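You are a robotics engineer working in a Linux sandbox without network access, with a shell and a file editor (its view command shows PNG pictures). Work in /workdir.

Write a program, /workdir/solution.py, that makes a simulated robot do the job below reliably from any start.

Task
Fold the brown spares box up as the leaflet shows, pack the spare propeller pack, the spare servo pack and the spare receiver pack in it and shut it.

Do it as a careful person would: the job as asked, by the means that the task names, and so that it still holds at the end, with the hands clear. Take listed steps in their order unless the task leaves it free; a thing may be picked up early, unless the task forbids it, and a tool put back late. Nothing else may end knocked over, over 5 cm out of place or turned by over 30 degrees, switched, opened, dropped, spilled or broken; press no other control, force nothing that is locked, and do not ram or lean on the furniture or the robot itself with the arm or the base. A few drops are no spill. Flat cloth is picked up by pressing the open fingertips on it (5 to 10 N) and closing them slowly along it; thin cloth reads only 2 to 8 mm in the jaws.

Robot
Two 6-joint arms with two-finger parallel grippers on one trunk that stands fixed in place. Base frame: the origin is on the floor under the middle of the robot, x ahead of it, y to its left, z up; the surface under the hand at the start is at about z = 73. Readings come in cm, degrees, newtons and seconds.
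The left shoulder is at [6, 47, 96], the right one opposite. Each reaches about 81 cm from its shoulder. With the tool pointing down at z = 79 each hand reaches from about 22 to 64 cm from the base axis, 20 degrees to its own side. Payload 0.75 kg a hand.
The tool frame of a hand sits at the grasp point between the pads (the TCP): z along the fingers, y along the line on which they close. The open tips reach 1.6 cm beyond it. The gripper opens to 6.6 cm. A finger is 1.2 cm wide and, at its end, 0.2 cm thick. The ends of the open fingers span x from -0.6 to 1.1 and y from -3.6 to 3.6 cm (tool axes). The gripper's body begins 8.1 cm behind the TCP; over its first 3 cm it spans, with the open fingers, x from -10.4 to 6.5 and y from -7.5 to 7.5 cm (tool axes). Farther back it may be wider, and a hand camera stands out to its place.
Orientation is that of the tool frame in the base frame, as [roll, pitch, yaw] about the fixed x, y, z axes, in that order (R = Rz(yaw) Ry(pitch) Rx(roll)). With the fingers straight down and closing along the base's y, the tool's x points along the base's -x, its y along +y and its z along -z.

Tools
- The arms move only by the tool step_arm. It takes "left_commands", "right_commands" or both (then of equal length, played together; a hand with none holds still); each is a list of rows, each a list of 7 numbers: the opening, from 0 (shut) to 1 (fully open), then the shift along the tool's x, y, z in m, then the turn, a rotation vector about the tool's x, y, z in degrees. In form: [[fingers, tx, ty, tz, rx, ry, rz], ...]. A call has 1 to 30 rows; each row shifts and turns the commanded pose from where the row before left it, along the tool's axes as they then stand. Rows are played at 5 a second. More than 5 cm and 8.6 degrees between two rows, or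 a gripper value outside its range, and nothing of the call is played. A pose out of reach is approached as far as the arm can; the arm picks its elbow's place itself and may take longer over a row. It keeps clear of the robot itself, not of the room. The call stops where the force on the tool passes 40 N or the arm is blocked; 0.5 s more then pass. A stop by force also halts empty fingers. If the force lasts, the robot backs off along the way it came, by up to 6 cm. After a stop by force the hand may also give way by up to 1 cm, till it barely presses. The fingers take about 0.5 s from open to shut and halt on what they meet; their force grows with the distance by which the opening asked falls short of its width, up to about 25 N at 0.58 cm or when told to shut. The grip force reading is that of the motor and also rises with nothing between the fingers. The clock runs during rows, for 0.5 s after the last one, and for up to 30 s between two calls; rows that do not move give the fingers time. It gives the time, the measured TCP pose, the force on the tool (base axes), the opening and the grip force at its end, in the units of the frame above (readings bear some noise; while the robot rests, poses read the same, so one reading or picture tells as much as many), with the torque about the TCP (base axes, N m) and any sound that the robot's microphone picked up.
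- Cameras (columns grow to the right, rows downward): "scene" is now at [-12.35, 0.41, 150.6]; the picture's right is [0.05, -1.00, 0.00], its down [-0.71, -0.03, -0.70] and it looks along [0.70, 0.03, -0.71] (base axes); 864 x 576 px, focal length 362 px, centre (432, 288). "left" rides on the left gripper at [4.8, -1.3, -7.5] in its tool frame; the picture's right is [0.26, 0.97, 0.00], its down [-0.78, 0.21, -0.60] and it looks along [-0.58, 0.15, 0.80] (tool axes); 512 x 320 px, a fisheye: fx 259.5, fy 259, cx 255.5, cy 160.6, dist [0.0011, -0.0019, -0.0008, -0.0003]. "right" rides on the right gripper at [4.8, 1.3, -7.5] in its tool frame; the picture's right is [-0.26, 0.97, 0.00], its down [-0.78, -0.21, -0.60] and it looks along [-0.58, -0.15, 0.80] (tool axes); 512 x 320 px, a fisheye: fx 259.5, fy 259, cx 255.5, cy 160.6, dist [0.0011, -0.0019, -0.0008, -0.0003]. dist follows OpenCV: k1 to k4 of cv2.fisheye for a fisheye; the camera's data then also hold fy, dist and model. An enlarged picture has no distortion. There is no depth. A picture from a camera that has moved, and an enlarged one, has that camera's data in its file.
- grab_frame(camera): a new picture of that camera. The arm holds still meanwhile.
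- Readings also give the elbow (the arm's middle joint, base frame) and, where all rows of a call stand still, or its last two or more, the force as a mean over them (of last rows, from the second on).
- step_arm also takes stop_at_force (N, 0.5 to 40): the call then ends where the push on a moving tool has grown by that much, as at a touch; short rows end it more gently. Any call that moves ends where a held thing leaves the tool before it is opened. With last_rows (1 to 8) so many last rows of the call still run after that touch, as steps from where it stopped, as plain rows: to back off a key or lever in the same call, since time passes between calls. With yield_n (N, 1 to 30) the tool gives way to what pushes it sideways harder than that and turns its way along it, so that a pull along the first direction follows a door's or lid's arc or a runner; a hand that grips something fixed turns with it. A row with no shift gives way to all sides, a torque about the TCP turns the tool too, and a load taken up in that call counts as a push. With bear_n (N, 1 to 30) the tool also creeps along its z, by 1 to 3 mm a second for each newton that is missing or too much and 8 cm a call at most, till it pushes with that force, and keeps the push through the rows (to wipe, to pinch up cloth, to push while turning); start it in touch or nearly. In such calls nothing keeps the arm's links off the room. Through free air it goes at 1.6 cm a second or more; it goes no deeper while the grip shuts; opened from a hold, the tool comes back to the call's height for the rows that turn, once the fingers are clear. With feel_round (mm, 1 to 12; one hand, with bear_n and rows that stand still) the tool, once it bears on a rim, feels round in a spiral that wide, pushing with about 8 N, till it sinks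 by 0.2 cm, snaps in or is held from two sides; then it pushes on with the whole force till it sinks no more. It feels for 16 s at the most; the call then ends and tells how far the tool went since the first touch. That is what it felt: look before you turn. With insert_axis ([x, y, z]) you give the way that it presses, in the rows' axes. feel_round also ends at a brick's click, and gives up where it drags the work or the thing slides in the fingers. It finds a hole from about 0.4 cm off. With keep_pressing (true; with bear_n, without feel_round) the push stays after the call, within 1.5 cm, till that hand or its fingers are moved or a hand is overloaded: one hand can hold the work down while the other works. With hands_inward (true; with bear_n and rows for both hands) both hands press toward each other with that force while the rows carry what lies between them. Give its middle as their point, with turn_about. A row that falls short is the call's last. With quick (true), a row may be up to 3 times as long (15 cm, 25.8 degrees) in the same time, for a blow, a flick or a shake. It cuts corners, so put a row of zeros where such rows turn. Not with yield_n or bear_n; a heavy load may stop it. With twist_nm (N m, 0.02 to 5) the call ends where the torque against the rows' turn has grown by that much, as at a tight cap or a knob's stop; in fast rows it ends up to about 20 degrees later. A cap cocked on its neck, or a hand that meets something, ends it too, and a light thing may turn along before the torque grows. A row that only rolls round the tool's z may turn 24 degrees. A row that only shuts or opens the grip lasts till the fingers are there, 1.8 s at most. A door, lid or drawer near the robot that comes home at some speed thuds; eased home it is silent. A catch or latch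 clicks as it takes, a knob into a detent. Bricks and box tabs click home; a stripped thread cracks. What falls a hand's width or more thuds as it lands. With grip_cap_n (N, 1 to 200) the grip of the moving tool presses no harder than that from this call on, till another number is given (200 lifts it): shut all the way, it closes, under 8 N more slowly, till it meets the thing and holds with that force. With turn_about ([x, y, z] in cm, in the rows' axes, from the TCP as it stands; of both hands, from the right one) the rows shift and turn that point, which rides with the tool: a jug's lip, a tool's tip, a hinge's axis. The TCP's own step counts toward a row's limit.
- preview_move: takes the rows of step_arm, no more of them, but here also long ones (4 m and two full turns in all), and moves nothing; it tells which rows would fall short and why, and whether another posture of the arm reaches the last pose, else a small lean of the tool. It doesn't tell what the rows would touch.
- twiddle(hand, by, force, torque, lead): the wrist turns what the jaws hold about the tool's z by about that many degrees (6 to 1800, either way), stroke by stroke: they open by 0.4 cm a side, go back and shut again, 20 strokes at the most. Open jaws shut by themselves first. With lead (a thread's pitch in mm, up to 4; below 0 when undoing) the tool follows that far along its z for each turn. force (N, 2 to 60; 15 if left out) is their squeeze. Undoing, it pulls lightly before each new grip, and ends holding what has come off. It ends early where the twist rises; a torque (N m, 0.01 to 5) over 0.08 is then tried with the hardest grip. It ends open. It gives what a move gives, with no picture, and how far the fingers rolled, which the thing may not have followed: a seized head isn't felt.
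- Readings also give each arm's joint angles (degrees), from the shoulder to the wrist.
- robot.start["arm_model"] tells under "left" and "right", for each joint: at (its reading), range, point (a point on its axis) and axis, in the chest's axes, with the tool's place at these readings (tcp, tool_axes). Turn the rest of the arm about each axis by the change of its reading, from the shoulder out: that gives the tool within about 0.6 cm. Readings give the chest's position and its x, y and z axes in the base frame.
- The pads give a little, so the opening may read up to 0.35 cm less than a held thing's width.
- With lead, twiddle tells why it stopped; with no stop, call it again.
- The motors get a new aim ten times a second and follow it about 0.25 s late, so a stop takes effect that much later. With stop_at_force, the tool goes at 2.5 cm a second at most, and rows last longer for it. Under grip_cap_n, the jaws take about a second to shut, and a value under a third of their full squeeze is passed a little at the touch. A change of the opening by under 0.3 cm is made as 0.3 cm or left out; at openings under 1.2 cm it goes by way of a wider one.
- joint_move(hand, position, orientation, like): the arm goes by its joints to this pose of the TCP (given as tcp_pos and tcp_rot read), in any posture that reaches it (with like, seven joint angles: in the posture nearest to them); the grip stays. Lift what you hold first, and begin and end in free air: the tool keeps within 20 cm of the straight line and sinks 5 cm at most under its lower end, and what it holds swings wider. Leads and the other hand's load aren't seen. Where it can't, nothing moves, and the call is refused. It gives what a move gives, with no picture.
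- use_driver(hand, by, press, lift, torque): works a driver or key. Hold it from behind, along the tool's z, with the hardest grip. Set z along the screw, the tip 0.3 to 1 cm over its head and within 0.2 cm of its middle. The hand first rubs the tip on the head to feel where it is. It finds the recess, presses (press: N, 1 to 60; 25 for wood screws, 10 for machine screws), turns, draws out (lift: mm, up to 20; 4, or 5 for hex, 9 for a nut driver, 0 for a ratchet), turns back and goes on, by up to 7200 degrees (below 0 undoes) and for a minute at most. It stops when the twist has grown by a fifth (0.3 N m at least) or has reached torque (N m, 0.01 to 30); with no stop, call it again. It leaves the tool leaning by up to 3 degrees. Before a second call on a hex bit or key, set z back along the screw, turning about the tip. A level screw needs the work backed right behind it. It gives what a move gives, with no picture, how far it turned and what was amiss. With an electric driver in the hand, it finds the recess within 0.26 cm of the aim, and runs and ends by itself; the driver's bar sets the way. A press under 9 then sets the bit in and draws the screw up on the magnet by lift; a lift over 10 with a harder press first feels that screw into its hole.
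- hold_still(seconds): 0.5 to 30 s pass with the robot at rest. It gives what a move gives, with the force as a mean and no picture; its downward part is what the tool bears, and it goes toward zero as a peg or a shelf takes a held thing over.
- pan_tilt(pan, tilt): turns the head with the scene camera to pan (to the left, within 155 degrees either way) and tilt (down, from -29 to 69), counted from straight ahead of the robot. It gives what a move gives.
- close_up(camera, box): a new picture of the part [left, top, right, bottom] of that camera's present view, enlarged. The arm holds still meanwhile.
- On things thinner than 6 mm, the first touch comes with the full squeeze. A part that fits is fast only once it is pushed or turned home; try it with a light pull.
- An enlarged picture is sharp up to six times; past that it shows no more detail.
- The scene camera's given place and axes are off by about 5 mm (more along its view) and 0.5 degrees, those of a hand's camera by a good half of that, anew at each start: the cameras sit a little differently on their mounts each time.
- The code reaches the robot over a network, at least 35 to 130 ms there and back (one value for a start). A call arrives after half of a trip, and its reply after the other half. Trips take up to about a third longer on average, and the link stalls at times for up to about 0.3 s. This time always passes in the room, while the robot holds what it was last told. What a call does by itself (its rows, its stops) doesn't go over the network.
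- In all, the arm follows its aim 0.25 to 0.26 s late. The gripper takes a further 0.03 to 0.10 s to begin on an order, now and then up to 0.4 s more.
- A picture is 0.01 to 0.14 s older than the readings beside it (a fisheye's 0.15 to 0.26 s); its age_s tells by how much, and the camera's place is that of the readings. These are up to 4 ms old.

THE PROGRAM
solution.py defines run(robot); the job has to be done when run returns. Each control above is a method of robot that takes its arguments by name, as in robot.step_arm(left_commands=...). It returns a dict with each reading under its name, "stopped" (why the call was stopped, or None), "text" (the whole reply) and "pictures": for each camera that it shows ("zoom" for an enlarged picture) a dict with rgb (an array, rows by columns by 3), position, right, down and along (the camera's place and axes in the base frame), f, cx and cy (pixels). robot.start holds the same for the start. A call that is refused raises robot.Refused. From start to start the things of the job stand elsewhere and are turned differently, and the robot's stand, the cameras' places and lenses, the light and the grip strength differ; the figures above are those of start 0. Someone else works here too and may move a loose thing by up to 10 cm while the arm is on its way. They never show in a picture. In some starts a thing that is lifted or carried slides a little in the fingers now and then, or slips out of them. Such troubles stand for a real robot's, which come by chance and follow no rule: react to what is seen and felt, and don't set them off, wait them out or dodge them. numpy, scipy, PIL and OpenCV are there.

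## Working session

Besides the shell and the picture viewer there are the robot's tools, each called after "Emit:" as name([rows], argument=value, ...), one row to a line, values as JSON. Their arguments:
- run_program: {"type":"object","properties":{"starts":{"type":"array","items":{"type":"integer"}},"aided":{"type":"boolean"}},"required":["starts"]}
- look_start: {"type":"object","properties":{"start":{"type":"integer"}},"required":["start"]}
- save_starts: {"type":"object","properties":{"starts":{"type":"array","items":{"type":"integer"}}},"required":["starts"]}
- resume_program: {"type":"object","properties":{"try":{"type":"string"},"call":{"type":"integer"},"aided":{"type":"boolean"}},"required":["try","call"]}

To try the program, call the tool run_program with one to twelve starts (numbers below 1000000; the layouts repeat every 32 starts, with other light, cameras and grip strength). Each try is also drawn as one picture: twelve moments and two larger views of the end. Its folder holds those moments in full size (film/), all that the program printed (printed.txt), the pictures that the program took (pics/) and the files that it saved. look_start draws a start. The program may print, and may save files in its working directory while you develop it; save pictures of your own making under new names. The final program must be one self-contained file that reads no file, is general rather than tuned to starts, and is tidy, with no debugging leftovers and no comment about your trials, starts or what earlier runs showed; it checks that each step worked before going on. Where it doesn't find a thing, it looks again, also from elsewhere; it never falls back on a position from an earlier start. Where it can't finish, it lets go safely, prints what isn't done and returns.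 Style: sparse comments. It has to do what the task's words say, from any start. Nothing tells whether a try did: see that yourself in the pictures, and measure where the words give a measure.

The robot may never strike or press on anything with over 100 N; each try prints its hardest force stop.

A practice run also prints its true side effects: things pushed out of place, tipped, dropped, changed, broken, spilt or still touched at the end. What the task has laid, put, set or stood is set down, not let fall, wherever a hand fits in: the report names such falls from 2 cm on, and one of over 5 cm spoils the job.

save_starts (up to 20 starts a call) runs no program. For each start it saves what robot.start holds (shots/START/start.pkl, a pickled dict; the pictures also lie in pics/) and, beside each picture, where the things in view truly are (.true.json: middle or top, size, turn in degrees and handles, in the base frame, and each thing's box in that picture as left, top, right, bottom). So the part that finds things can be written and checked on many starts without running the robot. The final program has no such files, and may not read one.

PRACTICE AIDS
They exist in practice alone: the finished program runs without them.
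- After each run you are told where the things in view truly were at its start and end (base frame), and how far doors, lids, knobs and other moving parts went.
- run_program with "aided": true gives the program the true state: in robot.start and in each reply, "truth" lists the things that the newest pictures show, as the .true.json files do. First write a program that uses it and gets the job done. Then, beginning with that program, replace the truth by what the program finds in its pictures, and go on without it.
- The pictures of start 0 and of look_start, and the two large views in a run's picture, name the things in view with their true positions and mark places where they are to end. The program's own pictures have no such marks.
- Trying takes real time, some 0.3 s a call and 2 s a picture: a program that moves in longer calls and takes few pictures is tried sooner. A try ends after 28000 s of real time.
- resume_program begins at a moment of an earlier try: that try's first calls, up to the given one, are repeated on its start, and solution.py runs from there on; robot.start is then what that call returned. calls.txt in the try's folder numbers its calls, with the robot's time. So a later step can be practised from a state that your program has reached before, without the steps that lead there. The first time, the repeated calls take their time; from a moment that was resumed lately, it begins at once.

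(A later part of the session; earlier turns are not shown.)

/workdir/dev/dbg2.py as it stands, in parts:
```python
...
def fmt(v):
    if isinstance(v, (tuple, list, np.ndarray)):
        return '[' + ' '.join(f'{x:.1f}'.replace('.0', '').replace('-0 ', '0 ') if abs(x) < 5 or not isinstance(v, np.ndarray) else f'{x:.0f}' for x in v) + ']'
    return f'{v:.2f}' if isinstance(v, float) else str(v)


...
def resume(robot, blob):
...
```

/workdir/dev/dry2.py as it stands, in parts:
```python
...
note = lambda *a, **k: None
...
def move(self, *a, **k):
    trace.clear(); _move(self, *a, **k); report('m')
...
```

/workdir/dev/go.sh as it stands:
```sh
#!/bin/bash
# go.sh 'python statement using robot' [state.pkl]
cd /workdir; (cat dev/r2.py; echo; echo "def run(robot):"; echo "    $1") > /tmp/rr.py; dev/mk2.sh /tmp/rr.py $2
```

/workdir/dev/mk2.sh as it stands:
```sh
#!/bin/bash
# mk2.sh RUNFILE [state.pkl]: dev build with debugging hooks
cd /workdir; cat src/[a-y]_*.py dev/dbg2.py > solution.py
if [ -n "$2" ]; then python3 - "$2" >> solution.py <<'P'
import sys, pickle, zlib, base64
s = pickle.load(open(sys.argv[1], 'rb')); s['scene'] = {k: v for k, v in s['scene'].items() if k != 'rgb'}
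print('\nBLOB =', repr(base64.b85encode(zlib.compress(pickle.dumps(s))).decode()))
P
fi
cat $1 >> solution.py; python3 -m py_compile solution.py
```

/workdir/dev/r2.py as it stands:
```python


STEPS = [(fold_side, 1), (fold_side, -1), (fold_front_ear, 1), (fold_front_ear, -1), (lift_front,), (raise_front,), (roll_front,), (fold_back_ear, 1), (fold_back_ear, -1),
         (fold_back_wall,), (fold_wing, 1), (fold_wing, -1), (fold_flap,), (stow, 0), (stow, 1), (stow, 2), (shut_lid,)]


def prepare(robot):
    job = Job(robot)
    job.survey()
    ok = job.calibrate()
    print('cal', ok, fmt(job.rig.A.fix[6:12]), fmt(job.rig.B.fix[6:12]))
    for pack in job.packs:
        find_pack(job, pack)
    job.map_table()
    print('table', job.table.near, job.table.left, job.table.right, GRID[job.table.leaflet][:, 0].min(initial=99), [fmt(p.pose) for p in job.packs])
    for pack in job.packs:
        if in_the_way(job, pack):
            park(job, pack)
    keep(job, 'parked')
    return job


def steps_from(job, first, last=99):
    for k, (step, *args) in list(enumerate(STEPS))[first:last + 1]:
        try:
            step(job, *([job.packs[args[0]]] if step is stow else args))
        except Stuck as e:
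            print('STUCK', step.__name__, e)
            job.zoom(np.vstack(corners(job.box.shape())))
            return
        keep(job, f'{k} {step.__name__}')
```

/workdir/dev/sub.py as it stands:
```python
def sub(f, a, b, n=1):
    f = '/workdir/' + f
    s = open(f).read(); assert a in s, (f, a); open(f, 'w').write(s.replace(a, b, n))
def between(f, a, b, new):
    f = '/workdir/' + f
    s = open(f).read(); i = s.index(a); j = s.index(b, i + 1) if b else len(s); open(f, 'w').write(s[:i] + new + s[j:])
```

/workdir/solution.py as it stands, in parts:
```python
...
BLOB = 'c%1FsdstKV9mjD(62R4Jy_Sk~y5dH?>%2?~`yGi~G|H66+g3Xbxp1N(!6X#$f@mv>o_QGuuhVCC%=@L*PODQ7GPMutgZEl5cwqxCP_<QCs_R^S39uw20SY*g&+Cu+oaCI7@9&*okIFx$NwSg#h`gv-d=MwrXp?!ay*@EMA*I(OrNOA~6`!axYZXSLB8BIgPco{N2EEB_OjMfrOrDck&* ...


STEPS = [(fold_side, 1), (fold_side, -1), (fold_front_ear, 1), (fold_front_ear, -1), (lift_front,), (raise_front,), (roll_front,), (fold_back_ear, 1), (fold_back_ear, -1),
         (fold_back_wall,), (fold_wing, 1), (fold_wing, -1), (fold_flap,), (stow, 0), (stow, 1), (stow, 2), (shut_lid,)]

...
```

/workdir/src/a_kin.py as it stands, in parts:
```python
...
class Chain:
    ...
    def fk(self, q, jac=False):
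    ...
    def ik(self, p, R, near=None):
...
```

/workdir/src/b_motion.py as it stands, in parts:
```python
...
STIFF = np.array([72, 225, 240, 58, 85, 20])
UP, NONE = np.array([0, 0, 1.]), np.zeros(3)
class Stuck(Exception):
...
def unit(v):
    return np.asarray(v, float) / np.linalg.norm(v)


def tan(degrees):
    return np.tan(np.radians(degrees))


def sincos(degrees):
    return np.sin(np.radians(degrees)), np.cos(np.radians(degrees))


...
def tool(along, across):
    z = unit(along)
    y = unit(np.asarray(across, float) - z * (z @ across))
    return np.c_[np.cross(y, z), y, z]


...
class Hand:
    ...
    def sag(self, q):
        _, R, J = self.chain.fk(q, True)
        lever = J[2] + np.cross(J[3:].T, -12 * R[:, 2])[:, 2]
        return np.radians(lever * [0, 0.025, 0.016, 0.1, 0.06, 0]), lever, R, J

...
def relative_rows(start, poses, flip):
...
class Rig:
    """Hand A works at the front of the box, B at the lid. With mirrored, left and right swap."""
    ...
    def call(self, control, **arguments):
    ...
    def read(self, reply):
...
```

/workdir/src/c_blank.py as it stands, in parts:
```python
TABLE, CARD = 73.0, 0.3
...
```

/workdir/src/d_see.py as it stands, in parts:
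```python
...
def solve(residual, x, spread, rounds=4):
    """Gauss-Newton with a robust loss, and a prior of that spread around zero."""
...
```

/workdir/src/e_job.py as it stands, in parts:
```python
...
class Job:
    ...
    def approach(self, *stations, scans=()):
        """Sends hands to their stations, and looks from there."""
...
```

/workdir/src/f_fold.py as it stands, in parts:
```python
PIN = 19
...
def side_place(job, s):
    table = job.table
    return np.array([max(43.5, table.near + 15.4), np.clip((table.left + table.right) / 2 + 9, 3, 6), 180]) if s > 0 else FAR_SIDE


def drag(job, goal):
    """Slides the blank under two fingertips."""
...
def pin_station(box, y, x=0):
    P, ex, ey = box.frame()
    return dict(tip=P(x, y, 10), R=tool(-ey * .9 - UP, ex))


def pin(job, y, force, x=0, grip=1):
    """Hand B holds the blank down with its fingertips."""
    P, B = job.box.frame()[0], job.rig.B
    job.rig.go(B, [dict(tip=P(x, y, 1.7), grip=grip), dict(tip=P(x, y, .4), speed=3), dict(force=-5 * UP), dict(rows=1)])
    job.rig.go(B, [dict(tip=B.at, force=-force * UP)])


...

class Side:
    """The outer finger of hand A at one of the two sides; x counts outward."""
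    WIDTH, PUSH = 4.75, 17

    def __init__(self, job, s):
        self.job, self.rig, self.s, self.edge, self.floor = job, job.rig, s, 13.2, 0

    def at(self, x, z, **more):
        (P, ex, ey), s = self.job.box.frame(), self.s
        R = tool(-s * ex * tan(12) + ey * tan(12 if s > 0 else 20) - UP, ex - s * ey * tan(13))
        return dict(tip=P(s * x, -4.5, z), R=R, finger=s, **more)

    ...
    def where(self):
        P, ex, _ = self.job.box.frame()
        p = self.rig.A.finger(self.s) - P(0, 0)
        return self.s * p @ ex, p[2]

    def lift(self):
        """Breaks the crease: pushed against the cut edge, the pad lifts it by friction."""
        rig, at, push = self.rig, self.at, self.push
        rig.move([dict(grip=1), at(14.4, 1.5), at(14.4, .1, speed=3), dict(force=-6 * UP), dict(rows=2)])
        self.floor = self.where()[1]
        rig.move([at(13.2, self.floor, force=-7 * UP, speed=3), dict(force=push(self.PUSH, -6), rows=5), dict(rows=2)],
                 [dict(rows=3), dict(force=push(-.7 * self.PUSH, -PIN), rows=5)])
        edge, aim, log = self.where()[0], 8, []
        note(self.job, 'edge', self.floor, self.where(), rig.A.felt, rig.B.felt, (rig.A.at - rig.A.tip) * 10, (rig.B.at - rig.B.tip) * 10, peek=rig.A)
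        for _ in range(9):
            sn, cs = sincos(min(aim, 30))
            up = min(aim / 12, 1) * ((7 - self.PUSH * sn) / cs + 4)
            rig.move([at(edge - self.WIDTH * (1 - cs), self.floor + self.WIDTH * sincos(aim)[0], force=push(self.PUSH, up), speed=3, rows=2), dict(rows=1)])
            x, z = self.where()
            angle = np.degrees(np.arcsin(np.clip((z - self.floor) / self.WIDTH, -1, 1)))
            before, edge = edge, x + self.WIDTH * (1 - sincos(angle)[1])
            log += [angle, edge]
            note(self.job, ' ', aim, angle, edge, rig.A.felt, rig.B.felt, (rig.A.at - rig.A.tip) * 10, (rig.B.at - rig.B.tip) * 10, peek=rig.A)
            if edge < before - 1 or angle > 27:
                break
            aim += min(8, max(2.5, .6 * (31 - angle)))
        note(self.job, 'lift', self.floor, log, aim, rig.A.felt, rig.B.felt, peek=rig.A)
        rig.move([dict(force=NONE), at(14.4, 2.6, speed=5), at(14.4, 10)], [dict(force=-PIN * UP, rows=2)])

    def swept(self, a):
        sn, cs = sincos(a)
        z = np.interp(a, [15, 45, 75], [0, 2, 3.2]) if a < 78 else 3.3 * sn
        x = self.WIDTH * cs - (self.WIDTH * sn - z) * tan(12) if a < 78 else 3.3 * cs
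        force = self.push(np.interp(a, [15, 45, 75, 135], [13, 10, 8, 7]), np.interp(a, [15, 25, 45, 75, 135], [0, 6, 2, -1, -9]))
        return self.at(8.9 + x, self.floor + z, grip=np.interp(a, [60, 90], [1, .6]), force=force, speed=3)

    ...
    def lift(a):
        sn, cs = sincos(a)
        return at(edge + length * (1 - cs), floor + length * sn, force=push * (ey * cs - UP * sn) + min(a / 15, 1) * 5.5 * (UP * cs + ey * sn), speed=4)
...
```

```bash
cd /workdir
python3 - <<'E'
exec(open('/workdir/dev/sub.py').read())
f='src/f_fold.py'
s=open(f).read()
a=s.index("    def lift(self):"); b=s.index("    def swept(self, a):")
new='''    def lift(self):
        """Breaks the crease: pushed against the cut edge, the pad lifts it by friction."""
        rig, at, push = self.rig, self.at, self.push
        rig.move([dict(grip=1), at(14.4, 1.5), at(14.4, .1, speed=3), dict(force=-6 * UP), dict(rows=2)])
        self.floor, brace = self.where()[1], bracing(rig.A, push(1, 0))
        rig.move([at(13.2, self.floor, force=push(3, -6), speed=3), dict(force=push(self.PUSH, -6) + brace, rows=4), dict(rows=1)],
                 [dict(rows=3), dict(force=push(-.55 * self.PUSH, -PIN), rows=4)])
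        rig.move([dict(tip=rig.A.at, force=push(self.PUSH, -2) + brace, rows=3), dict(rows=1)])
        edge, aim, log = self.where()[0], 9, []
        note(self.job, 'edge', self.floor, self.where(), rig.A.felt, rig.B.felt, (rig.A.at - rig.A.tip) * 10, (rig.B.at - rig.B.tip) * 10)
        for _ in range(9):
            sn, cs = sincos(min(aim, 30))
            up = (min(7, aim / 2) - self.PUSH * sn) / cs + 2
            rig.move([at(edge - self.WIDTH * (1 - cs), self.floor + self.WIDTH * sincos(aim)[0], force=push(self.PUSH, up) + brace, rows=6 if aim < 10 else 4), dict(rows=1)])
            x, z = self.where()
            angle = np.degrees(np.arcsin(np.clip((z - self.floor) / self.WIDTH, -1, 1)))
            before, edge = edge, x + self.WIDTH * (1 - sincos(angle)[1])
            log += [aim, angle, edge]
            if edge < before - 1 or angle > 26:
                break
            aim += min(7, max(2.5, .6 * (31 - angle)))
        note(self.job, 'lift', log, rig.A.felt, rig.B.felt, (rig.B.at - rig.B.tip) * 10, peek=rig.A)
        rig.move([dict(force=NONE), at(14.4, 2.6, speed=5), at(14.4, 10)], [dict(force=-PIN * UP, rows=2)])

'''
s=s[:a]+new+s[b:]
s=s.replace("WIDTH, PUSH = 4.75, 17","WIDTH, PUSH = 4.75, 12")
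s=s.replace("tool(-s * ex * tan(12) + ey * tan(12 if s > 0 else 20) - UP, ex - s * ey * tan(13))","tool(-s * ex * tan(12) + ey * tan(12 if s > 0 else 20) - UP, ex - s * ey * tan(17))")
s=s.replace('''class Side:''','''def bracing(h, way):
    """A push along the arm, which keeps the soft waist from swinging the finger off an edge that it presses that way."""
    along = unit((h.tip - h.chain.s) * [1, 1, 0])
    return 4 * along * np.sign(along @ way)


class Side:''')
open(f,'w').write(s)
E
python3 dev/dry2.py 43.5,4,180 'fold_side(job,1)' | tail -3;  python3 dev/dry2.py 37,2.5,180 'fold_side(job,-1)' | tail -3
dev/go.sh 'steps_from(prepare(robot), 0)'
```

```text
STUCK the side stays flat
fold_side(job,1) | j:hands 3.0 m:hands 2.5 m:low 2.3 m:card 2.2 m:lim 11.1
STUCK the side stays flat
fold_side(job,-1) | j:hands 3.7 m:hands 2.9 m:low 2.3 m:card 2.2 m:lim 8.2
```

Emit:
run_program(starts=[1,17,28,6], aided=true)

```text
start 1: the program ran to its end; ended at 153 s after 110 calls; force stops 0; side effects: none; picture: runs/067_start1/film.png
truly, at the start (base frame, cm): brown spares box middle [43.8, 7.8, 73.1], turned -174.0 degrees; spare propeller pack middle [42.7, -34.8, 73.9], turned -165.0 degrees; brown spares box inside top [43.8, 7.6, 73.3], turned -174.0 degrees; spare servo pack middle [37.0, 32.9, 74.0], turned 39.0 degrees; spare receiver pack middle [47.3, 41.4, 74.0], turned 45.0 degrees; brown spares box inner wall middle [42.1, 24.6, 73.1], turned to 0.0 degrees (shut 90.0, open 0.0); brown spares box wall top middle [42.4, 22.0, 73.1], turned to -0.0 degrees (shut 90.0, open 0.0); brown spares box front wall middle [42.6, 19.3, 73.1], turned to -0.0 degrees (shut 90.0, open 0.0); brown spares box left front ear middle [53.6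, 20.6, 73.1], turned to -0.0 degrees (shut 90.0, open 0.0); brown spares box right front ear middle [31.7, 18.4, 73.1], turned to -0.0 degrees (shut 90.0, open 0.0); brown spares box right back ear middle [34.0, -4.7, 73.1], turned to 0.0 degrees (shut 90.0, open 0.0); brown spares box left side middle [54.8, 8.9, 73.1], turned to 0.0 degrees (shut 90.0, open 0.0); brown spares box right side middle [32.8, 6.7, 73.1], turned to 0.0 degrees (shut 90.0, open 0.0); brown spares box right lid wing middle [36.1, -15.9, 73.1], turned to 0.0 degrees (shut 90.0, open 0.0); brown spares box back wall middle [44.9, -3.7, 73.1], turned to -0.0 degrees (shut 90.0, open 0.0); brown spares box lid middle [46.0, -14.6, 73.1], turned to 0.0 degrees (shut 90.0, open 0.0)
truly, at the end (base frame, cm): brown spares box middle [43.6, 6.1, 73.1], turned -178.0 degrees; spare propeller pack middle [49.9, -37.1, 73.9], turned -165.0 degrees; brown spares box inside top [43.6, 6.0, 73.3], turned -178.0 degrees; spare servo pack middle [37.0, 32.9, 74.0], turned 39.0 degrees; spare receiver pack middle [47.3, 41.4, 74.0], turned 45.0 degrees; brown spares box right side middle [32.6, 5.8, 73.2], turned to 0.0 degrees (shut 90.0, open 0.0); brown spares box back wall middle [43.9, -5.4, 73.2], turned to 0.0 degrees (shut 90.0, open 0.0); brown spares box right front ear middle [32.3, 17.6, 73.2], turned to 0.0 degrees (shut 90.0, open 0.0); brown spares box right back ear middle [32.9, -5.6, 73.2], turned to 0.1 degrees (shut 90.0, open 0.0); brown spares box left side middle [54.6, 6.4, 73.2], turned to 0.1 degrees (shut 90.0, open 0.0); brown spares box left back ear middle [54.9, -5.0, 73.2], turned to 0.2 degrees (shut 90.0, open 0.0); brown spares box front wall middle [43.3, 17.6, 73.2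], turned to 0.2 degrees (shut 90.0, open 0.0); brown spares box wall top middle [43.2, 20.3, 73.2], turned to -0.0 degrees (shut 90.0, open 0.0); brown spares box inner wall middle [43.2, 23.0, 73.2], turned to -0.0 degrees (shut 90.0, open 0.0); brown spares box lid middle [44.2, -16.4, 73.2], turned to -0.0 degrees (shut 90.0, open 0.0); brown spares box right lid wing middle [34.2, -17.0, 73.2], turned to 0.4 degrees (shut 90.0, open 0.0)
truly, parts that move: brown spares box inner wall turns from 90 (shut) to 0 (open) degrees: 0 at the start, 0 to 0 on the way, -0 at the end; brown spares box wall top turns from 90 (shut) to 0 (open) degrees: -0 at the start, -0 to -0 on the way, -0 at the end; brown spares box front wall turns from 90 (shut) to 0 (open) degrees: -0 at the start, -0 to 0.2 on the way, 0.2 at the end; brown spares box left front ear turns from 90 (shut) to 0 (open) degrees: -0 at the start, -0 to -0 on the way, 0 at the end; brown spares box right front ear turns from 90 (shut) to 0 (open) degrees: -0 at the start, -0 to -0 on the way, 0 at the end; brown spares box right back ear turns from 90 (shut) to 0 (open) degrees: 0 at the start, 0 to 0.1 on the way, 0.1 at the end; brown spares box left side turns from 90 (shut) to 0 (open) degrees: 0 at the start, 0 to 0.1 on the way, 0.1 at the end; brown spares box right side turns from 90 (shut) to 0 (open) degrees: 0 at the start, 0 to 7.5 on the way, 0 at the end
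 8 look 44.9,7.3,185 e[1.1 -0.5 -0.6] q0.96 
 67 look 43.9,7.8,186 e[0.1 -0 -0.4] q0.96 
cal True [-0.8 0.6 -0.5 3.4 0.6 0.5] [0.1 -0.4 -0 -0.8 1 2.5]
table 23.5 46.0 -42.5 61.0 ['[37 33 39]', '[48 42 47]', '[43 -35 15]']
 77 grip propeller 3.81 [-1 0.1 1.6] 
 79 set 3.81 [-7 -1.8 7] [-0.3 -0.1 -0.1] 
== parked @83
 92 look 43.3,6.0,182 e[0.1 0 -0.3] q0.95 
 102 edge -0.09 [13.1 -0.1] [-20 8 7] [8 -0.5 23] [0.2 0.1 0] [0.7 0.4 -0.7] 
 105 lift [9 8.6 12.9 16 39.7 10.1] [0.9 -1.8 -3.2] [2.3 -6 23] [2.1 -0.3 -0.5] 
 109 look 43.7,6.1,181 e[0.1 -0 -0.7] q0.96 rs=0
STUCK fold_side the side stays flat

start 17: the program ran to its end; ended at 158 s after 109 calls; force stops 1, the hardest at 40 N; side effects: spares box is still touched; spares box right side is still touched; picture: runs/067_start17/film.png
truly, at the start (base frame, cm): brown spares box middle [34.9, -1.7, 73.1], turned -172.0 degrees; spare propeller pack middle [54.8, -49.2, 73.9], turned -14.0 degrees; brown spares box inside top [34.9, -1.9, 73.3], turned -172.0 degrees; spare servo pack middle [27.7, 23.3, 74.0], turned -120.0 degrees; spare receiver pack middle [50.0, 26.5, 74.0], turned -169.0 degrees; brown spares box back wall middle [36.4, -13.1, 73.1], turned to -0.0 degrees (shut 90.0, open 0.0); brown spares box right back ear middle [25.5, -14.5, 73.1], turned to 0.0 degrees (shut 90.0, open 0.0); brown spares box lid middle [37.8, -24.0, 73.1], turned to 0.0 degrees (shut 90.0, open 0.0); brown spares box right lid wing middle [27.9, -25.7, 73.1], turned to 0.0 degrees (shut 90.0, open 0.0); brown spares box right side middle [23.9, -3.2, 73.1], turned to 0.0 degrees (shut 90.0, open 0.0); brown spares box left back ear middle [47.3, -11.6, 73.1], turned to 0.0 degrees (shut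 90.0, open 0.0); brown spares box wall top middle [33.0, 12.4, 73.1], turned to -0.0 degrees (shut 90.0, open 0.0); brown spares box front wall middle [33.3, 9.7, 73.1], turned to -0.0 degrees (shut 90.0, open 0.0); brown spares box inner wall middle [32.6, 15.0, 73.1], turned to 0.0 degrees (shut 90.0, open 0.0); brown spares box left lid wing middle [47.8, -23.0, 73.1], turned to 0.0 degrees (shut 90.0, open 0.0); brown spares box left side middle [45.8, -0.3, 73.1], turned to 0.0 degrees (shut 90.0, open 0.0)
truly, at the end (base frame, cm): brown spares box middle [44.0, 3.2, 73.1], turned -180.0 degrees; spare propeller pack middle [54.8, -49.2, 73.9], turned -14.0 degrees; brown spares box inside top [44.0, 3.1, 73.3], turned -180.0 degrees; spare servo pack middle [29.3, 27.1, 74.0], turned 179.0 degrees; spare receiver pack middle [50.0, 26.5, 74.0], turned -169.0 degrees; brown spares box right side middle [33.0, 3.2, 73.2], turned to 0.0 degrees (shut 90.0, open 0.0); brown spares box right front ear middle [32.9, 14.9, 73.2], turned to 0.1 degrees (shut 90.0, open 0.0); brown spares box back wall middle [44.1, -8.3, 73.2], turned to 0.0 degrees (shut 90.0, open 0.0); brown spares box front wall middle [43.9, 14.8, 73.2], turned to 0.1 degrees (shut 90.0, open 0.0); brown spares box left side middle [55.0, 3.3, 73.2], turned to 0.2 degrees (shut 90.0, open 0.0); brown spares box wall top middle [43.9, 17.5, 73.2], turned to -0.0 degrees (shut 90.0, open 0.0); brown spares box right back ear middle [33.1, -8.3, 73.2], turned to 0.1 degrees (shut 90.0, open 0.0); brown spares box left back ear middle [55.1, -8.1, 73.2], turned to 0.0 degrees (shut 90.0, open 0.0); brown spares box inner wall middle [43.8, 20.1, 73.2], turned to -0.0 degrees (shut 90.0, open 0.0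); brown spares box left front ear middle [54.9, 15.1, 73.2], turned to 0.1 degrees (shut 90.0, open 0.0); brown spares box lid middle [44.2, -19.3, 73.2], turned to -0.1 degrees (shut 90.0, open 0.0)
truly, parts that move: brown spares box back wall turns from 90 (shut) to 0 (open) degrees: -0 at the start, -0 to -0 on the way, 0 at the end; brown spares box right back ear turns from 90 (shut) to 0 (open) degrees: 0 at the start, 0 to 0.1 on the way, 0.1 at the end; brown spares box lid turns from 90 (shut) to 0 (open) degrees: 0 at the start, -0.1 to 0 on the way, -0.1 at the end; brown spares box right lid wing turns from 90 (shut) to 0 (open) degrees: 0 at the start, 0 to 0.2 on the way, 0.2 at the end; brown spares box right side turns from 90 (shut) to 0 (open) degrees: 0 at the start, 0 to 0.2 on the way, 0 at the end; brown spares box left back ear turns from 90 (shut) to 0 (open) degrees: 0 at the start, 0 to 0 on the way, 0 at the end; brown spares box wall top turns from 90 (shut) to 0 (open) degrees: -0 at the start, -0 to -0 on the way, -0 at the end; brown spares box front wall turns from 90 (shut) to 0 (open) degrees: -0 at the start, -0 to 0.1 on the way, 0.1 at the end
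 7 look 36.0,-2.3,187 e[1.1 -0.6 -0.9] q0.82 
 66 look 34.6,-1.8,188 e[-0.3 -0.1 -0.1] q0.82 
cal True [0.7 0.1 -0.1 -0.8 1.8 1.4] [0.2 -0 0.4 -1.2 0.3 -0.8]
table 23.0 30.5 -57.5 62.0 ['[36 27 57]', '[50 27 11]', '[55 -49 167]']
 76 grip servo 4.30 [1.5 -0.4 4.3] 
 78 set 4.30 [-0.2 1.3 7] [-0.1 0 0.1] 
== parked @81
 90 look 42.7,2.5,182 e[-0.2 -0 0.2] q0.94 
 99 look 43.5,3.0,181 e[-0.2 -0 -0] q0.95 
  >>108 stopped in row 8 (right hand): the force on the tool passed its limit at 40 N (the readings are from after the
STUCK fold_side stopped in row 8 (right hand): the force on the tool passed its limit at 40 N (the readings are from after the stop); the commanded pose is now the measured one

start 28: the program crashed; ended at 51 s after 40 calls; force stops 0; side effects: none; picture: runs/067_start28/film.png
truly, at the start (base frame, cm): brown spares box middle [43.6, -8.4, 73.1], turned 4.0 degrees; spare propeller pack middle [41.6, -42.0, 73.9], turned 112.0 degrees; brown spares box inside top [43.5, -8.3, 73.3], turned 4.0 degrees; spare servo pack middle [43.3, 33.5, 74.0], turned -15.0 degrees; spare receiver pack middle [29.5, 31.4, 74.0], turned 178.0 degrees; brown spares box lid middle [41.8, 14.0, 73.1], turned to 0.0 degrees (shut 90.0, open 0.0); brown spares box left lid wing middle [31.8, 13.6, 73.1], turned to 0.0 degrees (shut 90.0, open 0.0); brown spares box lid flap middle [41.0, 24.5, 73.1], turned to 0.0 degrees (shut 90.0, open 0.0); brown spares box back wall middle [42.7, 3.1, 73.1], turned to -0.0 degrees (shut 90.0, open 0.0); brown spares box right lid wing middle [51.8, 15.1, 73.1], turned to 0.0 degrees (shut 90.0, open 0.0); brown spares box left back ear middle [31.7, 2.2, 73.1], turned to 0.0 degrees (shut 90.0, open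 0.0); brown spares box right back ear middle [53.6, 3.8, 73.1], turned to 0.0 degrees (shut 90.0, open 0.0); brown spares box left side middle [32.6, -9.3, 73.1], turned to 0.0 degrees (shut 90.0, open 0.0); brown spares box left front ear middle [33.5, -21.0, 73.1], turned to -0.0 degrees (shut 90.0, open 0.0); brown spares box front wall middle [44.4, -19.9, 73.1], turned to -0.0 degrees (shut 90.0, open 0.0); brown spares box wall top middle [44.7, -22.6, 73.1], turned to -0.0 degrees (shut 90.0, open 0.0)
truly, at the end (base frame, cm): brown spares box middle [43.6, -8.4, 73.1], turned 4.0 degrees; spare propeller pack middle [41.6, -42.0, 73.9], turned 112.0 degrees; brown spares box inside top [43.5, -8.3, 73.3], turned 4.0 degrees; spare servo pack middle [43.3, 33.5, 74.0], turned -15.0 degrees; spare receiver pack middle [29.5, 31.4, 74.0], turned 178.0 degrees; brown spares box back wall middle [42.7, 3.1, 73.1], turned to -0.0 degrees (shut 90.0, open 0.0); brown spares box left back ear middle [31.7, 2.2, 73.1], turned to 0.0 degrees (shut 90.0, open 0.0); brown spares box lid middle [41.8, 14.0, 73.1], turned to 0.0 degrees (shut 90.0, open 0.0); brown spares box left lid wing middle [31.8, 13.6, 73.1], turned to 0.0 degrees (shut 90.0, open 0.0); brown spares box left side middle [32.6, -9.3, 73.1], turned to 0.0 degrees (shut 90.0, open 0.0); brown spares box right back ear middle [53.6, 3.8, 73.1], turned to 0.0 degrees (shut 90.0, open 0.0); brown spares box right lid wing middle [51.8, 15.1, 73.1], turned to 0.0 degrees (shut 90.0, open 0.0); brown spares box right side middle [54.5, -7.6, 73.1], turned to 0.0 degrees (shut 90.0, open 0.0); brown spares box lid flap middle [41.0, 24.5, 73.1], turned to 0.0 degrees (shut 90.0, open 0.0); brown spares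 box front wall middle [44.4, -19.9, 73.1], turned to -0.0 degrees (shut 90.0, open 0.0); brown spares box left front ear middle [33.5, -21.0, 73.1], turned to -0.0 degrees (shut 90.0, open 0.0)
truly, parts that move: brown spares box lid turns from 90 (shut) to 0 (open) degrees: 0 at the start, 0 to 0 on the way, 0 at the end; brown spares box left lid wing turns from 90 (shut) to 0 (open) degrees: 0 at the start, 0 to 0 on the way, 0 at the end; brown spares box lid flap turns from 90 (shut) to 0 (open) degrees: 0 at the start, 0 to 0 on the way, 0 at the end; brown spares box back wall turns from 90 (shut) to 0 (open) degrees: -0 at the start, -0 to -0 on the way, -0 at the end; brown spares box right lid wing turns from 90 (shut) to 0 (open) degrees: 0 at the start, 0 to 0 on the way, 0 at the end; brown spares box left back ear turns from 90 (shut) to 0 (open) degrees: 0 at the start, 0 to 0 on the way, 0 at the end; brown spares box right back ear turns from 90 (shut) to 0 (open) degrees: 0 at the start, 0 to 0 on the way, 0 at the end; brown spares box left side turns from 90 (shut) to 0 (open) degrees: 0 at the start, 0 to 0 on the way, 0 at the end
 7 look 44.9,8.3,175 e[1.3 -0.1 -0.7] q0.96 
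Traceback (most recent call last):
  File "solution.py", line 1572, in run
    steps_from(prepare(robot), 0)
               ~~~~~~~^^^^^^^
  File "solution.py", line 1548, in prepare
    ok = job.calibrate()
  File "solution.py", line 765, in calibrate
    rig.jump(h, **within_reach(h, aim + R @ [3, 0, -16], R))
    ~~~~~~~~^^^^^^^^^^^^^^^^^^^^^^^^^^^^^^^^^^^^^^^^^^^^^^^^
  File "solution.py", line 214, in jump
    h.restart(h.joints(tip, R), tip, R)
    ~~~~~~~~~^^^^^^^^^^^^^^^^^^^^^^^^^^
  File "solution.py", line 148, in restart
    self.cmd = self.command(q, NONE)
               ~~~~~~~~~~~~^^^^^^^^^
  File "solution.py", line 143, in command
    raise Stuck(f'the {self.name} arm is at the end of a joint')
<run_path>.Stuck: the left arm is at the end of a joint

start 6: the program ran to its end; ended at 132 s after 102 calls; force stops 1, the hardest at 40 N; side effects: spares box is still touched; picture: runs/067_start6/film.png
truly, at the start (base frame, cm): brown spares box middle [43.1, 7.1, 73.1], turned 164.0 degrees; spare propeller pack middle [47.2, -44.8, 73.9], turned -28.0 degrees; brown spares box inside top [43.1, 6.9, 73.3], turned 164.0 degrees; spare servo pack middle [66.7, 30.4, 74.0], turned 92.0 degrees; spare receiver pack middle [45.7, 32.5, 74.0], turned 8.0 degrees; brown spares box lid middle [37.0, -14.6, 73.1], turned to 0.0 degrees (shut 90.0, open 0.0); brown spares box inner wall middle [47.7, 23.3, 73.1], turned to 0.0 degrees (shut 90.0, open 0.0); brown spares box wall top middle [47.0, 20.8, 73.1], turned to -0.0 degrees (shut 90.0, open 0.0); brown spares box right front ear middle [35.8, 21.4, 73.1], turned to -0.0 degrees (shut 90.0, open 0.0); brown spares box left lid wing middle [46.6, -17.6, 73.1], turned to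 0.0 degrees (shut 90.0, open 0.0); brown spares box front wall middle [46.3, 18.2, 73.1], turned to -0.0 degrees (shut 90.0, open 0.0); brown spares box back wall middle [40.0, -4.0, 73.1], turned to -0.0 degrees (shut 90.0, open 0.0); brown spares box lid flap middle [34.1, -24.7, 73.1], turned to 0.0 degrees (shut 90.0, open 0.0); brown spares box right lid wing middle [27.3, -12.2, 73.1], turned to 0.0 degrees (shut 90.0, open 0.0); brown spares box left back ear middle [50.6, -7.0, 73.1], turned to 0.0 degrees (shut 90.0, open 0.0); brown spares box right back ear middle [29.4, -1.0, 73.1], turned to 0.0 degrees (shut 90.0, open 0.0)
truly, at the end (base frame, cm): brown spares box middle [44.3, 3.1, 73.1], turned 178.0 degrees; spare propeller pack middle [47.2, -44.8, 73.9], turned -28.0 degrees; brown spares box inside top [44.3, 2.9, 73.3], turned 178.0 degrees; spare servo pack middle [66.7, 30.4, 74.0], turned 92.0 degrees; spare receiver pack middle [45.7, 32.5, 74.0], turned 8.0 degrees; brown spares box right side middle [33.3, 3.4, 73.2], turned to 0.0 degrees (shut 90.0, open 0.0); brown spares box right front ear middle [33.7, 15.2, 73.2], turned to 0.1 degrees (shut 90.0, open 0.0); brown spares box back wall middle [43.9, -8.5, 73.2], turned to 0.0 degrees (shut 90.0, open 0.0); brown spares box front wall middle [44.7, 14.6, 73.2], turned to 0.2 degrees (shut 90.0, open 0.0); brown spares box left side middle [55.3, 2.7, 73.2], turned to 0.2 degrees (shut 90.0, open 0.0); brown spares box right back ear middle [32.9, -8.0, 73.2], turned to 0.2 degrees (shut 90.0, open 0.0); brown spares box wall top middle [44.8, 17.3, 73.2], turned to -0.0 degrees (shut 90.0, open 0.0); brown spares box left back ear middle [54.9, -8.8, 73.2], turned to 0.2 degrees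 (shut 90.0, open 0.0); brown spares box inner wall middle [44.9, 19.9, 73.2], turned to -0.0 degrees (shut 90.0, open 0.0); brown spares box left front ear middle [55.7, 14.4, 73.2], turned to 0.2 degrees (shut 90.0, open 0.0); brown spares box lid middle [43.5, -19.5, 73.2], turned to -0.1 degrees (shut 90.0, open 0.0)
truly, parts that move: brown spares box lid turns from 90 (shut) to 0 (open) degrees: 0 at the start, -0.1 to 0 on the way, -0.1 at the end; brown spares box inner wall turns from 90 (shut) to 0 (open) degrees: 0 at the start, 0 to 0 on the way, -0 at the end; brown spares box wall top turns from 90 (shut) to 0 (open) degrees: -0 at the start, -0 to -0 on the way, -0 at the end; brown spares box right front ear turns from 90 (shut) to 0 (open) degrees: -0 at the start, -0 to 0.1 on the way, 0.1 at the end; brown spares box left lid wing turns from 90 (shut) to 0 (open) degrees: 0 at the start, 0 to 0.5 on the way, 0.5 at the end; brown spares box front wall turns from 90 (shut) to 0 (open) degrees: -0 at the start, -0 to 0.2 on the way, 0.2 at the end; brown spares box back wall turns from 90 (shut) to 0 (open) degrees: -0 at the start, -0 to -0 on the way, 0 at the end; brown spares box lid flap turns from 90 (shut) to 0 (open) degrees: 0 at the start, 0 to 0.3 on the way, 0.3 at the end
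 8 look 44.0,6.6,164 e[0.9 -0.5 0.4] q0.96 
 67 look 43.0,7.4,164 e[-0.1 0.3 0.4] q0.96 
cal True [0.4 -0 0.2 1.3 1.6 -1.6] [-0.2 -0.3 0 2.1 -0.8 1.3]
table 28.0 36.5 -52.0 63.5 ['[67 31 93]', '[46 33 188]', '[47 -44 153]']
== parked @71
 80 look 43.9,3.4,177 e[0 0.4 -0.1] q0.95 
 89 look 43.8,3.2,179 e[-0.1 0.3 0.8] q0.95 
 99 edge 0.02 [13.2 0] [-14 0.8 6] [6 -1 18] [0 -0.1 0.1] [0.3 -0.2 -0.3] 
  >>101 stopped in row 5 (right hand): the force on the tool passed its limit at 40 N (the readings are from after the
STUCK fold_side stopped in row 5 (right hand): the force on the tool passed its limit at 40 N (the readings are from after the stop); the commanded pose is now the measured one
```

```bash
cd /workdir; tail -8 runs/067_start6/calls.txt | cut -c1-400; tail -6 runs/067_start17/calls.txt | cut -c1-400; ls runs/067_start6/film runs/067_start6/pics | tail -30
```

```text
95 119.9 s step_arm
96 121.4 s step_arm
97 124.6 s step_arm
98 126.8 s step_arm
99 128.1 s step_arm
100 130.1 s step_arm
101 131.6 s step_arm
102 131.6 s close_up
104 147.9 s grab_frame
105 151.1 s step_arm
106 152.7 s step_arm
107 155.8 s step_arm
108 158.0 s step_arm
109 158.1 s close_up
082_zoom.json
082_zoom.png
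083_zoom.json
083_zoom.png
084_zoom.json
084_zoom.png
088_zoom.json
088_zoom.png
089_right.json
089_right.png
090_left.json
090_left.png
095_zoom.json
095_zoom.png
098_zoom.json
098_zoom.png
099_right.json
099_right.png
100_left.json
100_left.png
105_zoom.json
105_zoom.png
109_zoom.json
109_zoom.png
110_left.json
110_left.png
111_right.json
111_right.png
121_zoom.json
121_zoom.png
```

View /workdir/runs/067_start6/film.png

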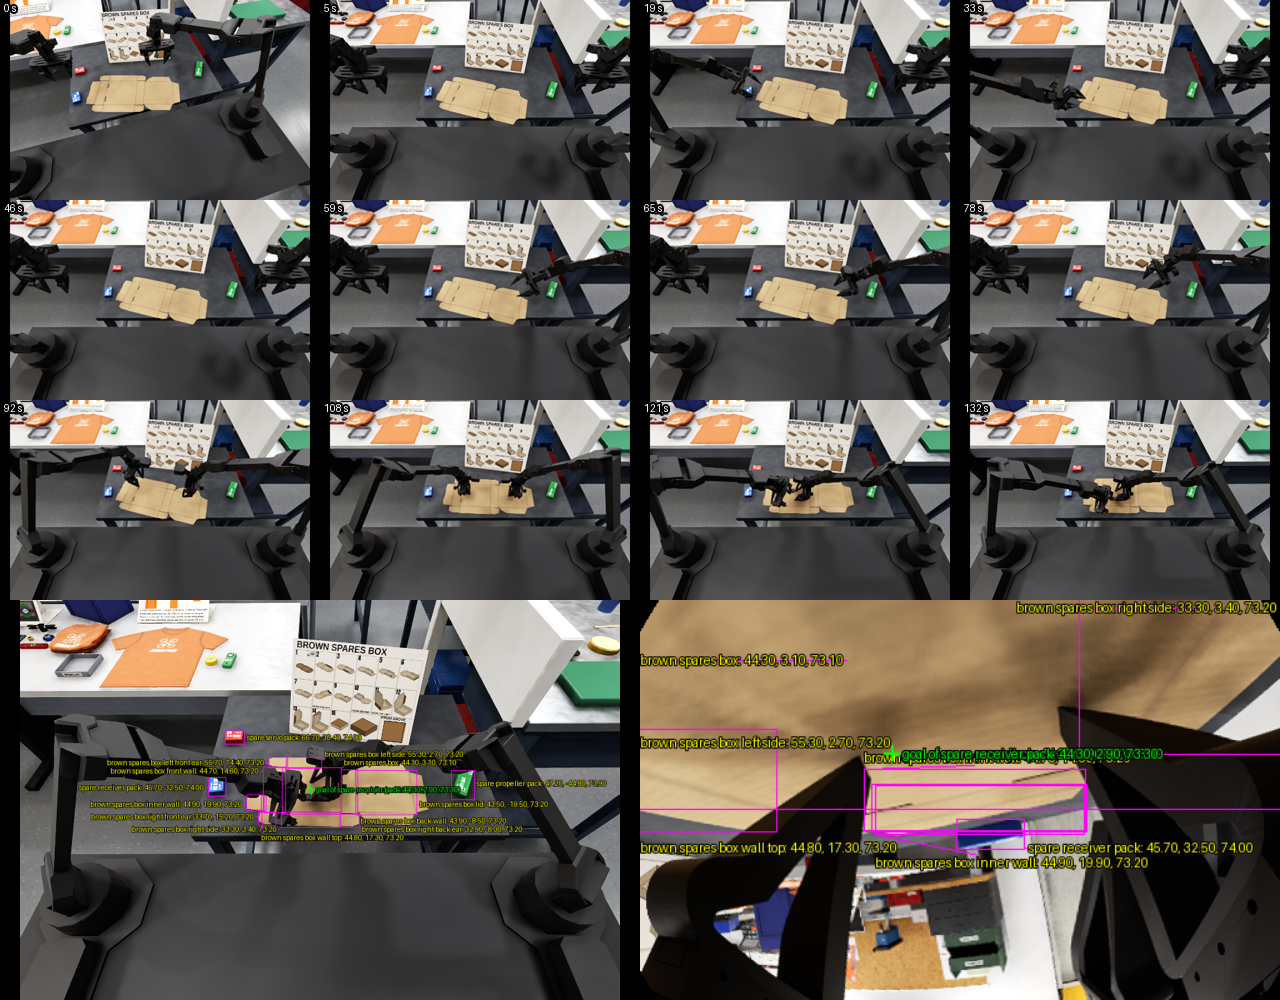

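```bash
cd /workdir; cat > /tmp/x2.py <<'E'
def fine(self, a=(), b=()):
    poses = {h: h.rows(path) for h, path in zip(self.hands, (a, b)) if len(path) or h.force.any()}
    n = max(map(len, poses.values()))
    for h, p in poses.items():
        p += [p[-1] if p else (h.grip, *h.cmd)] * (n - len(p))
    for k in range(0, n, 2):
        rows = {h: relative_rows(h.cmd, p[k:k + 2], self.flip) for h, p in poses.items()}
        count = max(map(len, rows.values()))
        reply = self.call('step_arm', **{h.name + '_commands': r + [[r[-1][0]] + [0] * 6] * (count - len(r)) for h, r in rows.items()})
        out = []
        for h, p in poses.items():
            h.cmd = p[min(k + 1, n - 1)][1:]
            aim = h.chain.ik(*h.cmd, h.now)
            _, R, J = h.chain.fk(h.now, True)
            F = np.linalg.solve(J.T * [.01, .01, .01, 1, 1, 1], STIFF * (aim - h.now - h.sag(h.now)[0]))
            out += [fmt(h.cmd[0]), fmt(h.at - [0, 0, TABLE]), 'exp', fmt(-F[:3]), 'felt', fmt(h.felt), f'q4 {np.degrees(h.now[4]):.0f}/{np.degrees(aim[4]):.0f} |']
        print(*out, [l for l in reply['text'].splitlines() if ':' not in l[:24]][:2] if k == 0 and 0 else '')
        if reply['stopped']:
            print(reply['text']); raise Stuck('x')
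    print()

def run(robot):
    job = resume(robot, BLOB)
    s = 1
    rig, box, side = job.rig, job.box, Side(job, s)
    drag(job, side_place(job, s))
    job.approach((rig.A, side.at(14.4, 10)), (rig.B, pin_station(box, -.5, s)))
    pin(job, -.5, PIN, s)
    rig.move([dict(grip=1), side.at(14.4, 1.5)])
    Rig.move = fine
    try:
        side.lift()
    except Stuck:
        pass
E
cat dev/r2.py /tmp/x2.py > /tmp/rr.py; dev/mk2.sh /tmp/rr.py runs/067_start6/state_71.pkl
```

```text
(no output)
```

Emit:
resume_program(try="067_start6", call=71, aided=true)

```text
start 6: the program ran to its end; ended at 152 s after 58 calls; force stops 0; side effects: spares box is still touched; picture: runs/068_start6/film.png
truly, at the start (base frame, cm): brown spares box middle [43.1, 7.1, 73.1], turned 164.0 degrees; spare propeller pack middle [47.2, -44.8, 73.9], turned -28.0 degrees; brown spares box inside top [43.1, 6.9, 73.3], turned 164.0 degrees; spare servo pack middle [66.7, 30.4, 74.0], turned 92.0 degrees; spare receiver pack middle [45.7, 32.5, 74.0], turned 8.0 degrees; brown spares box lid middle [37.0, -14.6, 73.1], turned to 0.0 degrees (shut 90.0, open 0.0); brown spares box inner wall middle [47.7, 23.3, 73.1], turned to 0.0 degrees (shut 90.0, open 0.0); brown spares box wall top middle [47.0, 20.8, 73.1], turned to -0.0 degrees (shut 90.0, open 0.0); brown spares box right front ear middle [35.8, 21.4, 73.1], turned to -0.0 degrees (shut 90.0, open 0.0); brown spares box left lid wing middle [46.6, -17.6, 73.1], turned to 0.0 degrees (shut 90.0, open 0.0); brown spares box front wall middle [46.3, 18.2, 73.1], turned to -0.0 degrees (shut 90.0, open 0.0); brown spares box back wall middle [40.0, -4.0, 73.1], turned to -0.0 degrees (shut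 90.0, open 0.0); brown spares box lid flap middle [34.1, -24.7, 73.1], turned to 0.0 degrees (shut 90.0, open 0.0); brown spares box right lid wing middle [27.3, -12.2, 73.1], turned to 0.0 degrees (shut 90.0, open 0.0); brown spares box left back ear middle [50.6, -7.0, 73.1], turned to 0.0 degrees (shut 90.0, open 0.0); brown spares box right back ear middle [29.4, -1.0, 73.1], turned to 0.0 degrees (shut 90.0, open 0.0)
truly, at the end (base frame, cm): brown spares box middle [44.3, 3.0, 73.1], turned 178.0 degrees; spare propeller pack middle [47.2, -44.8, 73.9], turned -28.0 degrees; brown spares box inside top [44.3, 2.9, 73.3], turned 178.0 degrees; spare servo pack middle [66.7, 30.4, 74.0], turned 92.0 degrees; spare receiver pack middle [45.7, 32.5, 74.0], turned 8.0 degrees; brown spares box right side middle [33.4, 3.4, 73.5], turned to 8.8 degrees (shut 90.0, open 0.0); brown spares box back wall middle [43.9, -8.5, 73.1], turned to 0.1 degrees (shut 90.0, open 0.0); brown spares box front wall middle [44.7, 14.6, 73.2], turned to 0.1 degrees (shut 90.0, open 0.0); brown spares box left side middle [55.4, 2.7, 73.2], turned to 0.2 degrees (shut 90.0, open 0.0); brown spares box right front ear middle [33.8, 15.2, 73.5], turned to 0.0 degrees (shut 90.0, open 0.0); brown spares box right back ear middle [33.0, -8.0, 73.5], turned to 0.2 degrees (shut 90.0, open 0.0); brown spares box wall top middle [44.8, 17.3, 73.2], turned to -0.0 degrees (shut 90.0, open 0.0); brown spares box left back ear middle [54.9, -8.8, 73.2], turned to 0.2 degrees (shut 90.0, open 0.0); brown spares box inner wall middle [44.9, 19.9, 73.2], turned to -0.0 degrees (shut 90.0, open 0.0); brown spares box lid middle [43.6, -19.5, 73.2], turned to -0.1 degrees (shut 90.0, open 0.0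); brown spares box right lid wing middle [33.5, -19.4, 73.2], turned to 0.4 degrees (shut 90.0, open 0.0)
truly, parts that move: brown spares box lid turns from 90 (shut) to 0 (open) degrees: 0 at the start, -0.1 to 0 on the way, -0.1 at the end; brown spares box inner wall turns from 90 (shut) to 0 (open) degrees: 0 at the start, 0 to 0 on the way, -0 at the end; brown spares box wall top turns from 90 (shut) to 0 (open) degrees: -0 at the start, -0 to -0 on the way, -0 at the end; brown spares box right front ear turns from 90 (shut) to 0 (open) degrees: -0 at the start, -0 to -0 on the way, 0 at the end; brown spares box left lid wing turns from 90 (shut) to 0 (open) degrees: 0 at the start, 0 to 0.6 on the way, 0.6 at the end; brown spares box front wall turns from 90 (shut) to 0 (open) degrees: -0 at the start, -0 to 0.1 on the way, 0.1 at the end; brown spares box back wall turns from 90 (shut) to 0 (open) degrees: -0 at the start, -0 to 0.1 on the way, 0.1 at the end; brown spares box lid flap turns from 90 (shut) to 0 (open) degrees: 0 at the start, 0 to 0.3 on the way, 0.3 at the end
2] [43 3.9 0.9] exp [10 1.5 22] felt [7 -3.5 19] q4 34/35 | 
[38 7 80] [34 7 1.5] exp [-17 7 -13] felt [-14 4.4 -5] q4 24/23 | [38 3.3 72] [43 3.9 0.9] exp [10 1.2 22] felt [7 -2.6 19] q4 34/35 | 

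[38 7 81] [34 7 1.8] exp [-20 10 -14] felt [-15 5 -6] q4 25/24 | [38 3.3 72] [43 3.9 0.9] exp [10 1.2 22] felt [6 -3.3 20] q4 34/35 | 
[38 7 81] [34 7 2] exp [-18 9 -14] felt [-16 5 -6] q4 26/24 | [38 3.3 72] [43 3.9 0.9] exp [10 1.2 22] felt [7 -3.1 20] q4 34/35 | 
[38 7 81] [34 7 2] exp [-18 9 -14] felt [-16 4.8 -7] q4 26/24 | [38 3.3 72] [43 3.9 0.9] exp [10 1.2 22] felt [7 -3.5 20] q4 34/35 | 

[39 7 81] [34 7 2.2] exp [-17 7 -15] felt [-16 6 -6] q4 26/25 | [38 3.3 72] [43 3.9 0.8] exp [11 2 21] felt [6 -3.1 20] q4 34/35 | 
[39 7 81] [34 7 2.5] exp [-19 9 -13] felt [-18 6 -4.3] q4 26/25 | [38 3.3 72] [43 3.9 0.8] exp [11 2 21] felt [8 -2.9 20] q4 34/35 | 
[39 7 81] [34 7 2.5] exp [-18 8 -13] felt [-17 6 -4.7] q4 26/25 | [38 3.3 72] [43 3.9 0.8] exp [11 2 21] felt [8 -3 20] q4 34/35 | 

[39 7 82] [35 7 2.9] exp [-22 14 -11] felt [-16 7 -3.2] q4 26/26 | [38 3.3 72] [43 3.8 0.8] exp [11 1.8 21] felt [7 -3.1 20] q4 34/35 | 
[39 7 82] [36 7 4] exp [-11 1.7 -7] felt [-2.3 -2.2 -3.6] q4 27/26 | [38 3.3 72] [43 3.9 0.8] exp [11 1.8 21] felt [6 -3.2 24] q4 34/35 | 
[39 7 82] [39 8 4.8] exp [2.9 -2.4 -5] felt [-0.1 0.1 -2.8] q4 26/26 | [38 3.3 72] [43 3.9 0.8] exp [11 1.8 21] felt [5 -4.7 21] q4 34/35 | 

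 122 lift [9 8.3 12.9 16 14.7 12.9 23 20.8 12.9 29.1 52.5 10.1] [-0.1 0.1 -2.8] [5 -4.7 21] [3 -1.5 -0.2] rs=9
[38 7 81] [38 7 4.8] exp [4.1 -6 -4.2] felt [2.3 -3.1 -1.6] q4 26/26 | [40 2.5 72] [43 3.9 0.8] exp [5 0.7 20] felt [4.3 -1.5 20] q4 34/35 | 
[36 6 80] [37 7 4.5] exp [1 -2.3 -2] felt [2.1 -3.1 -1.2] q4 27/27 | [41 2 72] [43 3.9 0.8] exp [3.1 0.6 20] felt [0 -1.3 19] q4 34/34 | 
[35 6 80] [35 7 4.1] exp [1.2 3.2 0.6] felt [2 -1.5 0.1] q4 27/28 | [41 2 72] [43 3.9 0.8] exp [3.1 0.6 20] felt [1.1 -0.9 20] q4 34/34 | 
[33 6 80] [33 7 3.4] exp [7 -9 -5] felt [3.1 -4.5 -3.9] q4 27/27 | [41 2 72] [43 3.9 0.8] exp [3.1 0.6 20] felt [0.4 -0.5 19] q4 34/34 | 
[32 6 82] [33 7 5] exp [2.3 -2 -7] felt [2.9 -4.2 -2.2] q4 29/29 | [41 2 72] [43 3.9 0.9] exp [3.1 0.6 20] felt [0.7 -0.6 19] q4 34/34 | 
[32 6 86] [32 7 9] exp [3 -2.2 -6] felt [-0.4 0.9 -3.1] q4 35/35 | [41 2 72] [43 3.9 0.9] exp [3.1 0.6 20] felt [0.3 -1.8 19] q4 34/34 | 
[32 6 88] [32 7 11] exp [3.8 -3.7 -7] felt [0.4 0.1 -3.8] q4 38/38 | [41 2 72] [43 3.9 0.9] exp [3.1 0.6 20] felt [1 -1.1 19] q4 34/34 |
```

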